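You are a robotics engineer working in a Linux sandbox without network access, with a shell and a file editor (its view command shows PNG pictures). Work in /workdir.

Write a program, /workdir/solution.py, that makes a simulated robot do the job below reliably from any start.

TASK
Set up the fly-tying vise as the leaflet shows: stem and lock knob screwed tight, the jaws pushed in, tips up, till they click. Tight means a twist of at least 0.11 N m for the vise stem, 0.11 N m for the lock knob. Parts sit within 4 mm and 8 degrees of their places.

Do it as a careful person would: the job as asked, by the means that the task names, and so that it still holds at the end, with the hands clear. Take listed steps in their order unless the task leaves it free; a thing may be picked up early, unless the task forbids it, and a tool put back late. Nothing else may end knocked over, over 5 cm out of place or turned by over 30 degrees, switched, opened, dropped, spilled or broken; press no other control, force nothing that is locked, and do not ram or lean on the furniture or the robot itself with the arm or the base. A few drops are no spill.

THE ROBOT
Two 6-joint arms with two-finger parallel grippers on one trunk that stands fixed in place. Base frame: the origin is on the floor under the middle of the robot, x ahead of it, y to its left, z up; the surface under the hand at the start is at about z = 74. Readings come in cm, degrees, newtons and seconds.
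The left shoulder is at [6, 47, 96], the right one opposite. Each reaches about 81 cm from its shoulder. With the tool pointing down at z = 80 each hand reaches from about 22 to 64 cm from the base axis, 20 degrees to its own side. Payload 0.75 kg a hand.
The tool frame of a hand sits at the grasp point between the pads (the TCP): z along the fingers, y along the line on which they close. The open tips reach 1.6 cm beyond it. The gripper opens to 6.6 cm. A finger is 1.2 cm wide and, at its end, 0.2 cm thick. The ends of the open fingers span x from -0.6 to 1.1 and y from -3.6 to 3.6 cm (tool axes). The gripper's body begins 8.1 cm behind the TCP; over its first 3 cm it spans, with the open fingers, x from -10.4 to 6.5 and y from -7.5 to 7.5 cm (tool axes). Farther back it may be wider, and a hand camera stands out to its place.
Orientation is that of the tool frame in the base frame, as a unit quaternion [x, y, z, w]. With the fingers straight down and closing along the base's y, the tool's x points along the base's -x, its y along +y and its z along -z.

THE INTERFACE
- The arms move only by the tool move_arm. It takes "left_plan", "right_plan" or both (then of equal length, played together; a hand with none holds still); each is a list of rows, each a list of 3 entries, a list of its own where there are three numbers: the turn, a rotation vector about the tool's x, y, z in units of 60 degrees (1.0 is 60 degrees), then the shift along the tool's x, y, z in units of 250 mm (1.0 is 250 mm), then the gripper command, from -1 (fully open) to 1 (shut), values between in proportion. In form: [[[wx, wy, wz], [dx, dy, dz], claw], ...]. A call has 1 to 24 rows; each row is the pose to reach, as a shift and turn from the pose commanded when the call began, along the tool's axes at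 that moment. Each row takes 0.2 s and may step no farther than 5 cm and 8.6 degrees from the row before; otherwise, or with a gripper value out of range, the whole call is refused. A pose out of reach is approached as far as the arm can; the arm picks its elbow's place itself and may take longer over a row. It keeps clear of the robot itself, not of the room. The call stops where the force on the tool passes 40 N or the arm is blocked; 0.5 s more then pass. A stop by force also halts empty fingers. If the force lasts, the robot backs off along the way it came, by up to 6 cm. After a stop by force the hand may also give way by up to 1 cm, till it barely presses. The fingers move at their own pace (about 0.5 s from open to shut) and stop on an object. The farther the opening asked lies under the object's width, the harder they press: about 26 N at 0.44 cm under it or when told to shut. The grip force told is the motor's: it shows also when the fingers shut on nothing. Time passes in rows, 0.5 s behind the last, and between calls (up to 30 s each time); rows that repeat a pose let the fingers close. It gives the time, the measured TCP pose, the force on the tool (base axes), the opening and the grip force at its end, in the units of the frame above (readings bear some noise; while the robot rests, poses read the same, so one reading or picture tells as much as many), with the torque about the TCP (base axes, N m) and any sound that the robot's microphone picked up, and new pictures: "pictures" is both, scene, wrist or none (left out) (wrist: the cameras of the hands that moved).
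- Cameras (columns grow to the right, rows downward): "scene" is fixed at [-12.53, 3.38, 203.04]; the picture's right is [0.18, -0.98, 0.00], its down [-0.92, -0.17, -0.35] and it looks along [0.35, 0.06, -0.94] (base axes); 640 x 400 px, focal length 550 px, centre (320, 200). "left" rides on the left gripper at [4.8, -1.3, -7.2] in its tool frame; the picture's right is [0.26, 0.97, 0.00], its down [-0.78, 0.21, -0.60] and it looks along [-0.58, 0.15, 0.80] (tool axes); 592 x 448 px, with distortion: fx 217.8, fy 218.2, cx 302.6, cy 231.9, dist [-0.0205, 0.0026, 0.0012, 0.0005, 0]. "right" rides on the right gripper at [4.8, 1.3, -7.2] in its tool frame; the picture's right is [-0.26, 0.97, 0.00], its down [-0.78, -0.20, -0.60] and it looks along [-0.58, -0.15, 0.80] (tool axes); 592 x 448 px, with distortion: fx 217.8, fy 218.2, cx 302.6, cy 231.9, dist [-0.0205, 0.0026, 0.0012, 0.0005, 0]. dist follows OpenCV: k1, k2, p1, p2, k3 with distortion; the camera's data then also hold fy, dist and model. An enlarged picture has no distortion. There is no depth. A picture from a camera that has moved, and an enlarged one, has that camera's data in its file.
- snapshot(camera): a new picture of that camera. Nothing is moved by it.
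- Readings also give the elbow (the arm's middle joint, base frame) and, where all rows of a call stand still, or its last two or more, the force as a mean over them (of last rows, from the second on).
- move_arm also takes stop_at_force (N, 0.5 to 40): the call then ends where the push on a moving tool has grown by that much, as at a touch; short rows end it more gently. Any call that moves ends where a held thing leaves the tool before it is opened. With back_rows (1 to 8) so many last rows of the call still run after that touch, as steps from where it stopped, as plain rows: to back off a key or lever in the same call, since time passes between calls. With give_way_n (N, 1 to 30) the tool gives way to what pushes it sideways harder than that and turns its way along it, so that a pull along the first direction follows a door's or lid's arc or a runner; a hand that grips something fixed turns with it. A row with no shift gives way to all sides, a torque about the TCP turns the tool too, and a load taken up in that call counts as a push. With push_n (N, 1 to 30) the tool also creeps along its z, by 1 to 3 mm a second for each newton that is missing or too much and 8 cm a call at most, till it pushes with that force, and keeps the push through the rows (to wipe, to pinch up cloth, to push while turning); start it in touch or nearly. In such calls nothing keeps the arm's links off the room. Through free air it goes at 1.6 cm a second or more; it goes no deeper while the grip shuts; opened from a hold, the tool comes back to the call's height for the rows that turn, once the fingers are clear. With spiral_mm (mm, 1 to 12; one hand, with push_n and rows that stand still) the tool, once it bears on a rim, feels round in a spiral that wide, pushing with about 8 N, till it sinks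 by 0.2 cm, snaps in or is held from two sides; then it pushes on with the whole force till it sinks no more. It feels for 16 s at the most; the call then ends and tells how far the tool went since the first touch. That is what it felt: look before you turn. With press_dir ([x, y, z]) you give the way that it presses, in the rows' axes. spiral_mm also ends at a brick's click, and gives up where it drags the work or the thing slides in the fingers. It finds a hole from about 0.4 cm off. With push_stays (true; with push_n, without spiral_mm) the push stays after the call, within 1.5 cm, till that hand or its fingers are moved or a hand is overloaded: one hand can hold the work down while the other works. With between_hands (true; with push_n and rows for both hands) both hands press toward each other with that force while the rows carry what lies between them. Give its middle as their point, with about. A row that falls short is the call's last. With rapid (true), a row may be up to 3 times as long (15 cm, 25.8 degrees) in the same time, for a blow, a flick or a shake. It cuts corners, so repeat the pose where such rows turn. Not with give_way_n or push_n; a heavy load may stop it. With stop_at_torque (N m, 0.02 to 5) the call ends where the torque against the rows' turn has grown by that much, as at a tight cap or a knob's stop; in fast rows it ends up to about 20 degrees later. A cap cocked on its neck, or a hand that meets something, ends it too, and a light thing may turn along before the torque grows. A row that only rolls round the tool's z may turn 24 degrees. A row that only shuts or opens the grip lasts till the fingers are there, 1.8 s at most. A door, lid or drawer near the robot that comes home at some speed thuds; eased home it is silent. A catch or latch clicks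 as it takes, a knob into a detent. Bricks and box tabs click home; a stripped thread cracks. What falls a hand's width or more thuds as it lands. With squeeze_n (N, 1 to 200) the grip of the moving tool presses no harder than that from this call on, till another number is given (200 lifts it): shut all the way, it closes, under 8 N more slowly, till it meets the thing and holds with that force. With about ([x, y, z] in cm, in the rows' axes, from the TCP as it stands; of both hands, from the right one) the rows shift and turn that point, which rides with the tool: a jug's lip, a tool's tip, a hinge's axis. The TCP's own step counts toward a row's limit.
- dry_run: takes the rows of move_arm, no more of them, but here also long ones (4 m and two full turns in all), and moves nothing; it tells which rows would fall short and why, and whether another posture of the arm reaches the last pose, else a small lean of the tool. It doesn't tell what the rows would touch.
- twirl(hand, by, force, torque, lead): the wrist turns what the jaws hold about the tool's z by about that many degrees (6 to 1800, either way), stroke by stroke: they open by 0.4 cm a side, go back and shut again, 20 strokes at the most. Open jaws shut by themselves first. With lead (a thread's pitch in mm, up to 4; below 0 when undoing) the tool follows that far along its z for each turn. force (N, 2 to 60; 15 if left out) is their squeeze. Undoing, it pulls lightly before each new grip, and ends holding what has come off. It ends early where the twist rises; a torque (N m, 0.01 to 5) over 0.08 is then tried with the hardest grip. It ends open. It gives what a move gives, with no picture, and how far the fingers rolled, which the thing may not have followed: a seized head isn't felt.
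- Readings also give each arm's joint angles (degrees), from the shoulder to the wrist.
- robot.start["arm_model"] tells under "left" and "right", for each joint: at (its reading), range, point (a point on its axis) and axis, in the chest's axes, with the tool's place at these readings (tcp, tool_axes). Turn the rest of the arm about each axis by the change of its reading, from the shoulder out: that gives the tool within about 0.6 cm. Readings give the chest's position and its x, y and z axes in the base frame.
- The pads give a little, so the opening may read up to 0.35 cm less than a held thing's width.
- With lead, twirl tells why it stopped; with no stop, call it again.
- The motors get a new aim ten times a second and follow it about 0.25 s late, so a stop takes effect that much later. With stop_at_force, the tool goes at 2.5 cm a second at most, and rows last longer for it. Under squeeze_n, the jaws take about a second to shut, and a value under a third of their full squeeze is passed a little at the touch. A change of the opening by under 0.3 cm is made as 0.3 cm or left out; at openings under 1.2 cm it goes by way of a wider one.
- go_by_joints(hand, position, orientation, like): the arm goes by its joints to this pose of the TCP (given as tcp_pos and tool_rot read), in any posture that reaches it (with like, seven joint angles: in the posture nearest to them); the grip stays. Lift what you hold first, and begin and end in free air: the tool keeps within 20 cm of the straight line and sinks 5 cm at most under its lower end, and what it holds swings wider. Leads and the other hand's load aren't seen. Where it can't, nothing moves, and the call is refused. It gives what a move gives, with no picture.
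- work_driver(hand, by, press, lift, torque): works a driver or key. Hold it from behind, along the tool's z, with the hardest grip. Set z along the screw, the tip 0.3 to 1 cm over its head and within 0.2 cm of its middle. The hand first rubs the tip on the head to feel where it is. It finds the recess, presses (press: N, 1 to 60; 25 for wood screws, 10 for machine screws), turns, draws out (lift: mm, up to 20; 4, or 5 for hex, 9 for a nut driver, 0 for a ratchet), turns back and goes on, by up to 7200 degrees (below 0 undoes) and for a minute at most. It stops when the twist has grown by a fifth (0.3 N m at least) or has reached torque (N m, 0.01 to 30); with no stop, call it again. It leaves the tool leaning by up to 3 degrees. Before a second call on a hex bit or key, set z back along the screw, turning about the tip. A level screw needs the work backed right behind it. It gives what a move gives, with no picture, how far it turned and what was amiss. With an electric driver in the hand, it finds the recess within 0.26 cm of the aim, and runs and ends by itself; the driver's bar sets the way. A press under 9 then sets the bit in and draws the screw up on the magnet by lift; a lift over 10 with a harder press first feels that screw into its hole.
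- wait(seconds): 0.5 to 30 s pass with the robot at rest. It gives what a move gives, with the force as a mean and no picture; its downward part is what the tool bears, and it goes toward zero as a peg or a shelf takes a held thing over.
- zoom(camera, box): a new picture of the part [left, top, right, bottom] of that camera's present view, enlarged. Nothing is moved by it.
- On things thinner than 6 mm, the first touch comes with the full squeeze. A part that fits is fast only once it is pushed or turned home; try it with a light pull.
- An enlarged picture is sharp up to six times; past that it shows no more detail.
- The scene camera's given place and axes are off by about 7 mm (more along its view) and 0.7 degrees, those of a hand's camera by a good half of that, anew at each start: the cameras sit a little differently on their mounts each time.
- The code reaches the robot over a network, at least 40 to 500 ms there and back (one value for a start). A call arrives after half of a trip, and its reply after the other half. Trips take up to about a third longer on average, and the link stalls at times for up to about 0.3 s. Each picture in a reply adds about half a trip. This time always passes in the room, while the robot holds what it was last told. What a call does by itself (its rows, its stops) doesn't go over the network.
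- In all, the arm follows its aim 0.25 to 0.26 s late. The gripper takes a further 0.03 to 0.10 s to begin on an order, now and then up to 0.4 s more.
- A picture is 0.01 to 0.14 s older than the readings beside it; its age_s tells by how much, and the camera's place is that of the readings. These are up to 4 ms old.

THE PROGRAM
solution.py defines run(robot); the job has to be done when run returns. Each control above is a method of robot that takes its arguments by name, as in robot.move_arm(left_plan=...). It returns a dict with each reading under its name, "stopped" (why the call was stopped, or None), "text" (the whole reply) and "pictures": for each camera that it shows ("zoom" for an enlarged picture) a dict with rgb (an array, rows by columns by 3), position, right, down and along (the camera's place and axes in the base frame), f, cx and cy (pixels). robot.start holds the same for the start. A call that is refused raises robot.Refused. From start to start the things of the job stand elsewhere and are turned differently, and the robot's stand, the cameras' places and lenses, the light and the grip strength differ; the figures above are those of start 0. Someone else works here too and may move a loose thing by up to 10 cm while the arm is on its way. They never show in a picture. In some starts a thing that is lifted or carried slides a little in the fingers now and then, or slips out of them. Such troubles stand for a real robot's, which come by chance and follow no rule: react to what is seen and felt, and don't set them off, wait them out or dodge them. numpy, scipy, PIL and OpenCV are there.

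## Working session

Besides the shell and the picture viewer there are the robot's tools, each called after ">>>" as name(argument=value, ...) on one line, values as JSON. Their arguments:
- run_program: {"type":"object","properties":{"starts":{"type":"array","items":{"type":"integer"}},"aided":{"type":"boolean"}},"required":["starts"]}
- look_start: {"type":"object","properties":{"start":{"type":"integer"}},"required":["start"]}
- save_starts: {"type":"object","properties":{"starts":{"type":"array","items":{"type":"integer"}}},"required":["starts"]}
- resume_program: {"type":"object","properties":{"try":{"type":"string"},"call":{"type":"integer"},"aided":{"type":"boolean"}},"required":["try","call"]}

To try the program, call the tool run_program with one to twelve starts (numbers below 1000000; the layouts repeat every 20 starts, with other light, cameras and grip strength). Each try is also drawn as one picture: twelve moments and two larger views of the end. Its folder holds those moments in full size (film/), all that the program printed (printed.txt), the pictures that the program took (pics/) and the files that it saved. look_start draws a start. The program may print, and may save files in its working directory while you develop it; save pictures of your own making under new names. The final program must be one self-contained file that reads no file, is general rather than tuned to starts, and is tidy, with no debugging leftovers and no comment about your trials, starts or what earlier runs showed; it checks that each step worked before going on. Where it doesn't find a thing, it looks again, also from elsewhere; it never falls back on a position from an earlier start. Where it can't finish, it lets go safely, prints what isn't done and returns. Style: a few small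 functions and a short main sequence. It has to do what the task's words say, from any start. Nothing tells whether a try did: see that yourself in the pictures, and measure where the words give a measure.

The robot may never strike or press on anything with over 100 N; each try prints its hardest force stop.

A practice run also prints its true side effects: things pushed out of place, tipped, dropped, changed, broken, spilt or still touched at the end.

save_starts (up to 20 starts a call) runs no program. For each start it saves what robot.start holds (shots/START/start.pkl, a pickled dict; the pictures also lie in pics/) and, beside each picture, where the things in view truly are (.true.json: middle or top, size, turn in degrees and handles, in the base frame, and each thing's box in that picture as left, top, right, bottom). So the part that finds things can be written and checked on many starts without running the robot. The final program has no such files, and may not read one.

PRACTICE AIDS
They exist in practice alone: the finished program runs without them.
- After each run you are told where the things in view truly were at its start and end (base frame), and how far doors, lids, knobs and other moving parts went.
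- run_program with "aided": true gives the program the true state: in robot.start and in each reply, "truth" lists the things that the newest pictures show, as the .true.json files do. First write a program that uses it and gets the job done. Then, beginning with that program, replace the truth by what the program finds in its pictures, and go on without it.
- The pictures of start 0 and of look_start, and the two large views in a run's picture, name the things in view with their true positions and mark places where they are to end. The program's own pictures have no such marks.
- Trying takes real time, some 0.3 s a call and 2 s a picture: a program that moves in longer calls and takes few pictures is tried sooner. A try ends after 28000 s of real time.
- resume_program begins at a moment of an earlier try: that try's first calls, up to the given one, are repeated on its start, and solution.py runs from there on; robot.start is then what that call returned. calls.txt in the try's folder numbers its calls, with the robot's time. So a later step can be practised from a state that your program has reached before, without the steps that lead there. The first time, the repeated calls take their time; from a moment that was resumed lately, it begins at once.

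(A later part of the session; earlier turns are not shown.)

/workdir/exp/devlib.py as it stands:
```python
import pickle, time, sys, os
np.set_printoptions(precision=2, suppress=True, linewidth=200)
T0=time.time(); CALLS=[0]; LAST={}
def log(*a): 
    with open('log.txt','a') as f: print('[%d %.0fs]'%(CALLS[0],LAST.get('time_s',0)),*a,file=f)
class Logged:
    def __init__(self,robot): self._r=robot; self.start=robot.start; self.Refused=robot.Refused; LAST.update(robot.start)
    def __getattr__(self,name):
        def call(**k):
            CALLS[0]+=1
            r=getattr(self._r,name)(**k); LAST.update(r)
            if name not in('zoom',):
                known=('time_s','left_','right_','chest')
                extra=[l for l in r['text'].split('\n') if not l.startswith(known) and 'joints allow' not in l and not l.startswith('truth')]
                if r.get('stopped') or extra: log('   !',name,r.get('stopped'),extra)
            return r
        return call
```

View /workdir/v/a.png

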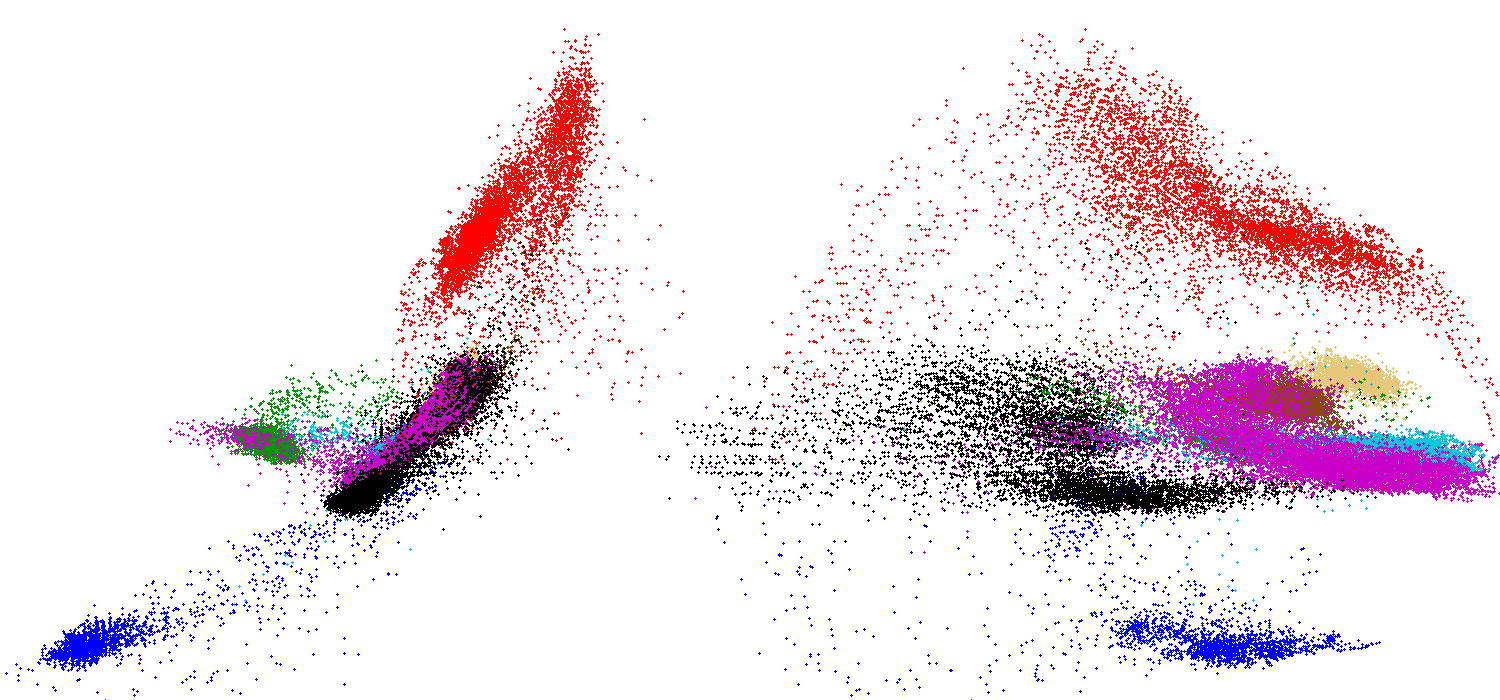

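```bash
cd /workdir; ls; wc -l src/*; cat build.py
```

```text
build.py
cal_an.py
cal_fit.py
crop.py
dev0.py
dev1.py
dimfit.py
exp
fake.py
pics
runs
shapes_dev.py
sheet.py
shots
solution.py
src
start0
t_find.py
v
  169 src/arm.py
   59 src/base0.py
   89 src/est.py
   72 src/find.py
  150 src/geo.py
   17 src/head.py
   71 src/kin.py
   22 src/kin0.py
   87 src/pic.py
   63 src/shapes.py
  152 src/world.py
  951 total
import sys
# build.py [final | dev MAIN SECONDS]
PARTS='head geo shapes kin pic est world find arm plan job'.split()
import os
src=''.join(open(f'/workdir/src/{p}.py').read().rstrip('\n')+'\n\n\n' for p in PARTS if os.path.exists(f'/workdir/src/{p}.py')).rstrip('\n')+'\n'
if __name__=='__main__':
    if sys.argv[1]!='final':
        src+='\n\n'+open('/workdir/exp/devlib.py').read()+'\n\n'+open(sys.argv[2]).read()+f'''
_run=run
def run(robot):
    import faulthandler,traceback
    faulthandler.dump_traceback_later({int(sys.argv[3])}, exit=True)
    try: _run(Logged(robot))
    except Exception: traceback.print_exc(file=sys.stdout)
    print('wall',round(time.time()-T0),'cpu',round(time.process_time()))
'''
    open('/workdir/solution.py','w').write(src)
```

```bash
cd /workdir; cat src/head.py src/geo.py src/shapes.py
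```

```text
"""Sets up the fly-tying vise with two soft arms, guided by models of the parts fitted to the hand cameras' pictures."""

import copy
import functools
import itertools

import cv2
import numpy as np
from numpy.linalg import inv, norm
from scipy.spatial import ConvexHull
from scipy.spatial.transform import Rotation


class Trouble(Exception):
    """A step did not work out."""


# ---------------------------------------------------------------- geometry (cm, degrees, 4x4 poses)

X, Y, Z = np.eye(3)


def unit(v):
    return np.asarray(v, float) / norm(v)


def frame(position, axes=np.eye(3)):
    pose = np.eye(4)
    pose[:3, :3], pose[:3, 3] = axes, position
    return pose


def shift(x=0.0, y=0.0, z=0.0):
    return frame([x, y, z])


def turn(axis, degrees):
    return frame(np.zeros(3), Rotation.from_rotvec(unit(axis) * np.radians(degrees)).as_matrix())


def aligning(a, b):
    """The least turn that takes direction a to direction b."""
    return frame(np.zeros(3), Rotation.align_vectors([b], [a])[0].as_matrix())


def apply(pose, points):
    return np.asarray(points) @ pose[:3, :3].T + pose[:3, 3]


def nudge(pose, twist):
    """A pose shifted by twist[:3] and turned about its own origin by twist[3:] (radians)."""
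    return frame(pose[:3, 3] + twist[:3], Rotation.from_rotvec(twist[3:]).as_matrix() @ pose[:3, :3])


def offset(start, goal):
    """The twist that nudges start onto goal."""
    return np.r_[goal[:3, 3] - start[:3, 3], Rotation.from_matrix(goal[:3, :3] @ start[:3, :3].T).as_rotvec()]


def heading(v):
    return np.degrees(np.arctan2(v[1], v[0]))


def angle(a, b):
    return np.degrees(np.arccos(np.clip(unit(a) @ unit(b), -1, 1)))


def wrap(degrees, period=360.0):
    return (degrees + period / 2) % period - period / 2


def circle(radius, z, x=0.0, sides=28):
    a = np.arange(sides) * 2 * np.pi / sides
    radius *= 1 + 3.3 / sides ** 2
    return np.c_[x + radius * np.cos(a), radius * np.sin(a), np.full(sides, z)]


def square(half, z):
    return np.array([[half, half, z], [-half, half, z], [-half, -half, z], [half, -half, z]])


def drum(radius, low, high, chamfer=0.0, x=0.0):
    """The corners of an upright cylinder with chamfered rims."""
    rings = {(radius - chamfer, low), (radius, low + chamfer), (radius, high - chamfer), (radius - chamfer, high)}
    return np.vstack([circle(r, z, x) for r, z in sorted(rings)])


def rod(start, end, radius):
    axis = np.subtract(end, start)
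    return apply(frame(start) @ aligning(Z, axis), np.vstack([circle(radius, z, sides=14) for z in (0, norm(axis))]))


def block(xs, ys, zs, bevel=0.0):
    """The corners of a box with bevelled edges."""
    corners = np.array(list(itertools.product(xs, ys, zs)), float)
    inward = np.sign(corners.mean(0) - corners) * bevel
    return np.unique(np.vstack([corners + inward * (1 - axis) for axis in np.eye(3)]), axis=0)


def mirrored(corners):
    return np.vstack([corners, np.multiply(corners, [1, -1, 1])])


class Solid:
    """A convex piece. It hides things and blocks the hand; if it has a paint, its edges are sought in pictures."""

    def __init__(self, points, paint=None, creases=True):
        self.points, self.paint, self.hull = np.asarray(points, float), paint, ConvexHull(points)
        self.planes = np.unique(self.hull.equations.round(4), axis=0)
        self.centre = (self.points.min(0) + self.points.max(0)) / 2
        self.radius = norm(self.points - self.centre, axis=1).max()
        face, corner = np.divmod(np.arange(self.hull.neighbors.size), 3)
        other = self.hull.neighbors.ravel()
        normals = self.hull.equations[face, :3], self.hull.equations[other, :3]
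        ends = [self.points[self.hull.simplices[face, (corner + k) % 3]] for k in (1, 2)]
        bend = (normals[0] * normals[1]).sum(1)
        real = (face < other) & (bend < 0.9999)
        self.edges = np.stack([*ends, *normals], axis=1)[real]
        self.sharp = (bend[real] < 0.85) & creases

    def mark(self, line, normal):
        """Adds a closed line drawn on one face, such as the rim of a hole."""
        normals = np.tile(normal, (len(line), 1))
        self.edges = np.concatenate([self.edges, np.stack([line, np.roll(line, 1, 0), normals, normals], axis=1)])
        self.sharp = np.r_[self.sharp, np.ones(len(line), bool)]
        return self

    def cloud(self):
        """Points spread over the surface."""
        spacing = 0.6 if self.paint else 1.3
        n = int(2 * self.radius / spacing) + 1
        weights = np.array([(i, j, n - i - j) for i in range(n + 1) for j in range(n + 1 - i)]) / n
        points = np.vstack([self.points, *(weights @ self.points[self.hull.simplices])])
        return points[np.unique(np.round(points / spacing) @ [1, 1e3, 1e6], return_index=True)[1]]

    def gap(self, points):
        return (points @ self.planes[:, :3].T + self.planes[:, 3]).max(-1)

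    def hides(self, eye, points):
        """Which of the points lie behind this solid as seen from the eye."""
        rays, middle = points - eye, self.centre - eye
        along = np.clip(rays @ middle / (rays * rays).sum(1), 0, 1)
        near = norm(rays * along[:, None] - middle, axis=1) < self.radius
        slope = rays[near] @ self.planes[:, :3].T + 1e-12
        meet = -(self.planes[:, :3] @ eye + self.planes[:, 3] + 0.015) / slope
        near[near] = np.where(slope < 0, meet, 0).max(1, initial=0) < np.where(slope > 0, meet, 1).min(1, initial=1)
        return near


def cloud(solids):
    return np.vstack([solid.cloud for solid in solids])


def clearance(points, obstacles, most=3.0):
    """The least distance from the points to the obstacles, a list of poses with their solids."""
    for pose, solids in obstacles:
        local = apply(inv(pose), points)
        low, high = local.min(0) - most, local.max(0) + most
        for solid in solids:
            first, last = solid.hull.min_bound, solid.hull.max_bound
            if (first < high).all() and (last > low).all():
                near = local[((local > first - most) & (local < last + most)).all(1)]
                most = min(most, solid.gap(near).min(initial=most))
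    return most


# ---------------------------------------------------------------- the things and the hands

TABLE_HEIGHT, BOARD, PLATE = 74.0, 0.8, 1.65


def tube(radius, bore, height, paint):
    return Solid(drum(radius, 0, height, 0.05), paint, False).mark(circle(bore, height), Z).mark(circle(bore, 0), -Z)


def part_shapes():
    """Parts that go on the stem have its axis as their z and point along x. The first solid is the one looked for."""
    level = shift(z=1.1) @ turn(Y, 90)
    return {
        "table": [Solid(block((18, 110), (-70, 90), (-5, 0))), Solid(block((-20, 19), (-70, 70), (0, 10)))],
        "pedestal": [Solid(block((-3.5, 11.5), (-5.5, 5.5), (0.04, PLATE), 0.32), "green", False),
                     Solid(drum(1.38, 1.45, 2.8, 0.12), "steel").mark(circle(0.38, 2.8), Z)],
        "stem board": [Solid(block((-9, 9), (-8, 8), (0, 0.73)), "brown"),
                       Solid(drum(1.37, 0.73, 2) + [5, 4, 0], "brown")],
        "jaws board": [Solid(block((-10.5, 10.5), (-9.5, 9.5), (0, 0.73)), "brown")],
        "leaflet": [Solid(mirrored([(0, 21, 0.6), (0.4, 21, 0), (14.9, 21, 26.5), (15.3, 21, 26.3)]), "white", False)],
        "stem": [Solid(drum(0.6, 2.8, 14.6), "steel"), Solid(drum(1.02, 1, 2.8), "steel"),
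                 Solid(drum(0.39, 0, 1, 0.07), "steel", False), Solid(drum(0.28, 16.6, 17.6, 0.07), "steel", False),
                 Solid(np.vstack([square(0.4, 14.6), square(0.4, 16.5), square(0.3, 16.6)]), "steel")],
        "dish": [Solid(drum(3.2, 0, 1.36, x=5.4), "white").mark(circle(2.9, 1.36, 5.4), Z),
                 tube(1.1, 0.62, 2, "white"), Solid(block((1, 2.2), (-0.6, 0.6), (0, 0.9)), "white")],
        "sleeve": [tube(0.9, 0.72, 6.5, "brass")],
        "cradle": [tube(1.09, 0.72, 2, "black"), Solid(rod((1.1, 0, 1.1), (12.6, 0, 1.1), 0.17), "steel", False),
                   *[Solid(rod((13, 0, 3.7), end, 0.18), "steel", False)
                     for end in ((13, 0, 1.5), (13, 1, 4.65), (13, -1, 4.65))]],
        "head": [Solid(block((1.17, 3.58), (-1.08, 1.08), (0.02, 2.18)), "blue").mark(apply(level, square(0.43, 3.58)), X),
                 Solid(block((-1.17, 1.17), (-1.17, 1.17), (0, 2.2)), "blue")
                 .mark(square(0.44, 2.2), Z).mark(square(0.44, 0), -Z),
                 Solid(apply(level, drum(0.8, -2.4, -1, 0.08)), "brass", False),
                 Solid(rod((-2.95, -0.2, 1.1), (-2.95, -3.4, 1.1), 0.22), "steel", False),
                 Solid(rod((-3.1, -3.4, 1.1), (-4.3, -3.4, 1.1), 0.42), "black", False)],
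        "knob": [Solid(drum(1.19, 0.52, 1.5, 0.08), "brass", False).mark(circle(0.29, 1.5), Z),
                 Solid(drum(0.79, 0, 0.52), "brass").mark(circle(0.29, 0), -Z)],
        "jaws": [Solid(block((2, 5.82), (-0.76, 0.76), (-0.77, 0.77), 0.08), "black", False),
                 Solid(block((0, 2), (-0.4, 0.4), (-0.4, 0.4)), "steel"),
                 Solid(mirrored([(2.75, 0.3, 0.77), (5.3, 0.3, 0.77), (2.75, 0.3, 1.15), (5.3, 0.3, 1.3)]), "brass"),
                 Solid(mirrored([(5.82, 0.6, -0.6), (5.82, 0.6, 0.72), (7.3, 0.45, 0.3), (9.2, 0.13, 1.73),
                                 (9.2, 0.13, 2.02)]), "steel", False)]}


SHAPES = part_shapes()
HAND_BODY = [Solid(block((-2.7, 3.3), (-7.6, 7.6), (-11.5, -8))), Solid(block((-3, 3), (-3.5, 3.5), (-24, -11.5))),
             Solid(mirrored([(-10.6, 2.4, -9.8), (-10, 2.4, -14.6), (-6, 2.4, -8.7), (-2.7, 2.4, -11), (-2.7, 2.4, -14)])),
             Solid(mirrored([(3.3, 2.3, -7.4), (3.3, 2.3, -9), (5.6, 2.3, -9.2), (6.7, 2.3, -7.9), (5.6, 2.3, -6.9)]))]


@functools.lru_cache(200)
def fingers(gap):
    tip = [(x, y, 1.6) for x in (-0.2, 0.8) for y in (0.03, 0.2)]
    root = [(-2.25, 0.58, -4.5), (-2.25, 2.6, -4.5), (2.15, 0.58, -4.5), (2.15, 2.6, -4.5)]
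    pieces = (np.array(tip + root), "black"), (block((-2.7, 3.1), (0.55, 3.3), (-8.2, -4), 0.5), None)
    return [Solid((points + [0, gap / 2, 0]) * [1, s, 1], paint, False) for points, paint in pieces for s in (1, -1)]


@functools.lru_cache(200)
def hand_cloud(gap):
    return cloud(fingers(gap) + HAND_BODY)
```

```bash
cd /workdir; cat src/kin.py src/pic.py src/est.py
```

```text
# ---------------------------------------------------------------- the arms' kinematics

UPPER_ARM, FOREARM, HAND, ELBOW_SET = 30.594, 30.0, 20.0, 11.31
HANDED = {"left": -1, "right": 1}
LOWEST, HIGHEST = np.array([-80, -95, 22, -172, 12, -172]), np.array([110, 66, 168, 172, 120, 172])


def spin(axis, degrees):
    """Turn matrices about the y (1) or z (2) axis for any array of angles."""
    cos, sin = np.cos(np.radians(degrees)), np.sin(np.radians(degrees))
    a, b = (axis + 1) % 3, (axis + 2) % 3
    matrix = np.zeros(np.shape(cos) + (3, 3))
    matrix[..., axis, axis], matrix[..., a, a], matrix[..., b, b] = 1, cos, cos
    matrix[..., a, b], matrix[..., b, a] = -sin, sin
    return matrix


def shoulder(side):
    return np.array([6.0, -47.0 * HANDED[side], 96.0])


def hand_pose(side, joints):
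    """The tool poses for joint angles (..., 6)."""
    q, sign = np.moveaxis(joints, -1, 0), HANDED[side]
    waist = spin(2, sign * q[0])
    upper, fore = waist @ spin(1, q[1] + ELBOW_SET), waist @ spin(1, q[1] + q[2])
    pose = np.zeros(np.shape(q[0]) + (4, 4))
    pose[..., :3, :3], pose[..., 3, 3] = fore @ spin(2, sign * q[3]) @ spin(1, q[4]) @ spin(2, sign * q[5]), 1
    pose[..., :3, 3] = shoulder(side) + UPPER_ARM * upper[..., 2] + FOREARM * fore[..., 2] + HAND * pose[..., :3, 2]
    return pose


def joint_angles(side, poses):
    """The joint angles for tool poses (..., 4, 4), with the elbow up and the wrist always bent the same way."""
    sign, out = HANDED[side], np.moveaxis(poses[..., :3, 3] - HAND * poses[..., :3, 2] - shoulder(side), -1, 0)
    span, pitch = norm(out, axis=0), np.degrees(np.arctan2(np.hypot(out[0], out[1]), out[2]))
    at_shoulder, at_wrist = [np.degrees(np.arccos(np.clip((a * a + span ** 2 - b * b) / (2 * a * span), -1, 1)))
                             for a, b in ((UPPER_ARM, FOREARM), (FOREARM, UPPER_ARM))]
    rest = np.swapaxes(spin(2, heading(out)) @ spin(1, pitch + at_wrist), -1, -2) @ poses[..., :3, :3]
    return np.stack([sign * heading(out), pitch - at_shoulder - ELBOW_SET, at_shoulder + at_wrist + ELBOW_SET,
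                     sign * heading([rest[..., 0, 2], rest[..., 1, 2]]),
                     np.degrees(np.arccos(np.clip(rest[..., 2, 2], -1, 1))),
                     sign * heading([-rest[..., 2, 0], rest[..., 2, 1]])], axis=-1)


def neighbours(side, joints):
    """The tool pose, and the six poses with one joint turned by a tenth of a degree."""
    return hand_pose(side, joints[..., None, :] + np.vstack([np.zeros(6), np.eye(6) * 0.1]))


def leverage(side, joints):
    """How far the hand's weight sinks for a turn of each joint, in half metres a radian."""
    poses = neighbours(side, joints)
    heights = poses[..., 2, 3] - 11 * poses[..., 2, 2]
    return (heights[..., :1] - heights[..., 1:]) / np.radians(0.1) / 50


def sharpened(side, joints, pose):
    """Rounded joint readings, made finer by the tool pose read with them."""
    here, *others = neighbours(side, joints)
    weights = np.repeat([6, 30], 3)
    slopes = np.array([offset(here, other) * weights for other in others]) / 0.1
    return joints + np.linalg.solve(slopes @ slopes.T + np.eye(6), slopes @ (offset(here, pose) * weights))


def strain(joints):
    """How awkward postures are: it grows near the joints' limits and a straight wrist, and is endless beyond them."""
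    room = np.minimum(joints - LOWEST, HIGHEST - joints)
    return np.where((room > 0).all(-1), np.exp(-np.abs(room) / 12).sum(-1), np.inf)


# ---------------------------------------------------------------- pictures

PAINTS = ["steel", "wood", "brass", "blue", "green", "black", "white", "brown"]


def colours(rgb):
    """Brightness, redness and yellowness of each pixel, on a log scale."""
    red, green, blue = np.moveaxis(np.log(cv2.GaussianBlur(rgb, (0, 0), 0.9).astype(np.float32) + 8), 2, 0)
    return np.dstack([(red + green + blue) / 3, red - green, green - blue])


def wood_colour(rgb):
    """The table top's colour in a wide view: it is the large bright and yellowish part."""
    pixels = colours(rgb).reshape(-1, 3)
    ranked = pixels[np.argsort(pixels @ [1, 0, 3])]
    rough = np.median(ranked[int(0.8 * len(ranked)):], axis=0)
    return np.median(pixels[(np.abs(pixels - rough) < [0.35, 0.035, 0.05]).all(1)], axis=0)


def paint_map(rgb, wood):
    bright, red, yellow = np.moveaxis(colours(rgb) - wood, 2, 0)
    tests = [yellow > 0.22, (yellow < -0.5) & (red < -0.3), (red < -0.29) & (yellow > red + 0.05),
             bright < np.where(yellow < -0.3, -0.6, -0.9), (yellow < -0.14) & (red < -0.07),
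             (cv2.GaussianBlur(red - yellow / 2, (0, 0), 2) > 0.04) & (bright < -0.08)]
    return np.select(tests, range(2, 8), 1)


def sample(image, pixels):
    pixels = pixels.astype(np.float32)
    layers = [cv2.remap(np.ascontiguousarray(image[..., k:k + 3]), pixels, None, cv2.INTER_LINEAR,
                        borderMode=cv2.BORDER_REPLICATE) for k in range(0, image.shape[2], 3)]
    return np.concatenate(layers, axis=-1)


class Picture:
    """An undistorted picture of a hand's camera, with its paints and edges made ready for matching."""

    def __init__(self, side, data, wood):
        self.side, self.rgb, self.paints = side, data["rgb"], paint_map(data["rgb"], wood)
        self.f, self.centre = data["f"], np.array([data["cx"], data["cy"]]) - 0.5
        self.size = np.array(self.rgb.shape[1::-1])
        tone = cv2.GaussianBlur(np.log(self.rgb.astype(np.float32) + 30), (0, 0), 0.9)
        self.slopes = np.dstack([cv2.Scharr(tone, -1, dx, 1 - dx, scale=1 / 32) for dx in (1, 0)])
        self.distances = self.edge_distances()

    def edge_distances(self):
        """For each of twelve directions, the distance of every pixel from an edge that faces that way."""
        gx, gy = np.split(self.slopes, 2, axis=2)
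        xx, yy, xy = (gx * gx).mean(2), (gy * gy).mean(2), (gx * gy).mean(2)
        facing, strength = np.arctan2(2 * xy, xx - yy) / 2, np.sqrt(np.hypot(xx - yy, 2 * xy)) * 4000
        ridges = cv2.Canny(*[(strength * f(facing)).astype(np.int16) for f in (np.cos, np.sin)], 50, 90, L2gradient=True)
        apart = [np.abs(wrap(np.degrees(facing) - 15 * k, 180)) for k in range(12)]
        return np.array([cv2.distanceTransform(np.uint8((ridges == 0) | (a > 19)), cv2.DIST_L2, 3) for a in apart])

    def pixels(self, seen):
        return self.centre + self.f * seen[..., :2] / np.maximum(seen[..., 2:], 0.1)

    def ray(self, pixel):
        return np.r_[(pixel - self.centre) / self.f, 1]

    def inside(self, pixels, margin=3):
        return ((pixels > margin) & (pixels < self.size - 1 - margin)).all(-1)

    def cells(self, pixels):
        return tuple(np.clip(pixels[..., k] + 0.5, 0, self.size[k] - 1).astype(int) for k in (1, 0))

    def misfit(self, pixels, normals, paints, slack):
        """How badly outline points fit: by the distance to an edge and by the paint on either side of them."""
        way = np.round(np.degrees(np.arctan2(normals[:, 1], normals[:, 0])) / 15).astype(int) % 12
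        cost = np.minimum(self.distances[(way, *self.cells(pixels))] / (slack + 1.3), 1)
        inner, outer = [self.paints[self.cells(pixels + (k * (slack + 1) * normals.T).T)] == paints for k in (-1, 1)]
        cost += (0.35 - 0.7 * inner + 0.35 * outer) * (paints > 0)
        return np.where(self.inside(pixels, 0), cost, 0.7)

    def crossings(self, pixels, normals, reach):
        """Offsets and weights of the edges that a short line across each outline point meets."""
        steps, tangents = np.arange(-reach - 1, reach + 2), normals[:, ::-1] * [-1, 1]
        lines = pixels[:, None] + steps[:, None] * normals[:, None]
        slopes = sum(sample(self.slopes, lines + k * tangents[:, None]) for k in (-1.5, 0, 1.5)) / 3
        across, along = [norm(slopes[..., :3] * d[:, :1, None] + slopes[..., 3:] * d[:, 1:, None], axis=2)
                         for d in (normals, tangents)]
        before, here, after = across[:, :-2], across[:, 1:-1], across[:, 2:]
        clear = np.maximum(here - 2 * along[:, 1:-1], 0) * (here > before) * (here >= after)
        places = steps[1:-1] + np.clip((after - before) / (2 * (2 * here - before - after) + 1e-9), -1, 1)
        return places, clear ** 2 / (clear ** 2 + 0.025 ** 2) * (0.4 + 0.6 * here / (here.max(1, keepdims=True) + 1e-9))


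# ---------------------------------------------------------------- fitting outlines to pictures

def hidden(points, blockers):
    covered = np.zeros(len(points), bool)
    for pose, solids in blockers:
        back = inv(pose)
        local = apply(back, points)
        for solid in solids:
            covered |= solid.hides(back[:3, 3], local)
    return covered


class Outline:
    """Points on the visible edges of a thing (camera frame), with their outward normals and the paint inside."""

    def __init__(self, picture, seen_as, solids, blockers, count):
        solids = [solid for solid in solids if solid.paint]
        edges, sharp = np.concatenate([s.edges for s in solids]), np.concatenate([s.sharp for s in solids])
        owner = np.repeat(np.arange(len(solids)), [len(s.edges) for s in solids])
        facing = (edges[:, 2:] * (inv(seen_as)[:3, 3] - edges[:, :1])).sum(2) > 0
        ends, rim = apply(seen_as, edges[:, :2]), facing[:, 0] != facing[:, 1]
        runs = np.diff(picture.pixels(ends), axis=1)[:, 0]
        lengths = norm(runs, axis=1) * (rim | facing[:, 0] & sharp) * (ends[..., 2] > 1).all(1) + 1e-9
        marks = np.arange(1, lengths.sum(), np.clip(lengths.sum() / count, 2.5, 8))
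        edge = np.searchsorted(np.cumsum(lengths), marks)
        back = (np.cumsum(lengths)[edge] - marks) / lengths[edge]
        self.points = ends[edge, 1] + back[:, None] * (ends[edge, 0] - ends[edge, 1])
        self.picture, self.origin, self.pixels = picture, seen_as[:3, 3], picture.pixels(self.points)
        normals = runs[edge, ::-1] * [-1, 1] / lengths[edge, None]
        middles = picture.pixels(apply(seen_as, [s.centre for s in solids]))[owner[edge]]
        self.normals = normals * np.sign(((self.pixels - middles) * normals).sum(1) + 1e-9)[:, None]
        self.paints = np.array([PAINTS.index(s.paint) for s in solids])[owner[edge]] * rim[edge]
        self.keep(~hidden(self.points, [(seen_as, solids)]))
        whole = len(self.points)
        self.keep(picture.inside(self.pixels))
        self.keep(~hidden(self.points, blockers))
        self.shown = len(self.points) / max(whole, 1)

    def keep(self, which):
        self.points, self.pixels, self.normals, self.paints = [
            a[which] for a in (self.points, self.pixels, self.normals, self.paints)]
        return self

    def thinned(self, count):
        return copy.copy(self).keep(slice(None, None, len(self.points) // count + 1))

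    def slopes(self):
        """How the pixels move with a twist of the thing in the camera frame."""
        by_shift = np.zeros((len(self.points), 2, 3))
        by_shift[:, :, :2], by_shift[:, :, 2] = np.eye(2), -self.points[:, :2] / self.points[:, 2:]
        by_shift *= self.picture.f / self.points[:, 2, None, None]
        return np.concatenate([by_shift, np.cross((self.points - self.origin)[:, None], by_shift)], axis=2)

    def misfit(self, pixels, slack):
        return self.picture.misfit(pixels, self.normals, self.paints, slack).mean(-1)


def search(outline, slope, rng):
    """The step, in standard deviations, that lays an outline best on the picture."""
    slopes = outline.slopes() @ slope
    across = np.einsum("ni,nij->nj", outline.normals, slopes)
    swing, ways = [a[:6] for a in np.linalg.svd(across / np.sqrt(len(across)), full_matrices=False)[1:]]
    best, slack = np.zeros((1, 6)), max(swing[0], 1.6)
    for count in (3000, 1500, 1000, 800, 800, 800):
        spread = np.minimum(slack / (swing + 1e-9), 1) * (1.3 if len(best) == 1 else 0.8)
        tries = np.vstack([best, best[rng.integers(len(best), size=count)] + rng.normal(size=(count, 6)) * spread])
        slack = max(slack * 0.45, 1.2)
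        cost = outline.misfit(outline.pixels + np.moveaxis(slopes @ ways.T @ tries.T, 2, 0), slack)
        best = tries[np.argsort(cost + 0.005 * (tries ** 2).sum(1))[:count // 40]]
        if slack == 1.2 and count < 1500:
            break
    return best[0] @ ways


def refine(outline, slope, so_far, reach):
    """Fits an outline to the edges near it. Gives a further step and the information then held."""
    rows = np.einsum("ni,nij->nj", outline.normals, outline.slopes()) @ slope
    places, weights = outline.picture.crossings(outline.pixels, outline.normals, reach)
    noise = np.hypot(0.5, 0.015 * outline.picture.f / outline.points[:, 2])
    worth, step = min(1, 30 / len(rows)), np.zeros(len(so_far))
    for blur in np.linspace(reach / 3, 0, 6).tolist() + [0, 0]:
        match = weights * np.exp(-0.5 * ((places - (rows @ step)[:, None]) / (1.3 * noise[:, None] + blur)) ** 2)
        trust = match.sum(1) / (match.sum(1) + 0.15)
        weighted = rows.T * (worth * trust / noise ** 2)
        information = weighted @ rows + np.eye(len(step))
        step = np.linalg.solve(information, weighted @ ((match * places).sum(1) / (match.sum(1) + 1e-12)) - so_far)
    return step, information
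```

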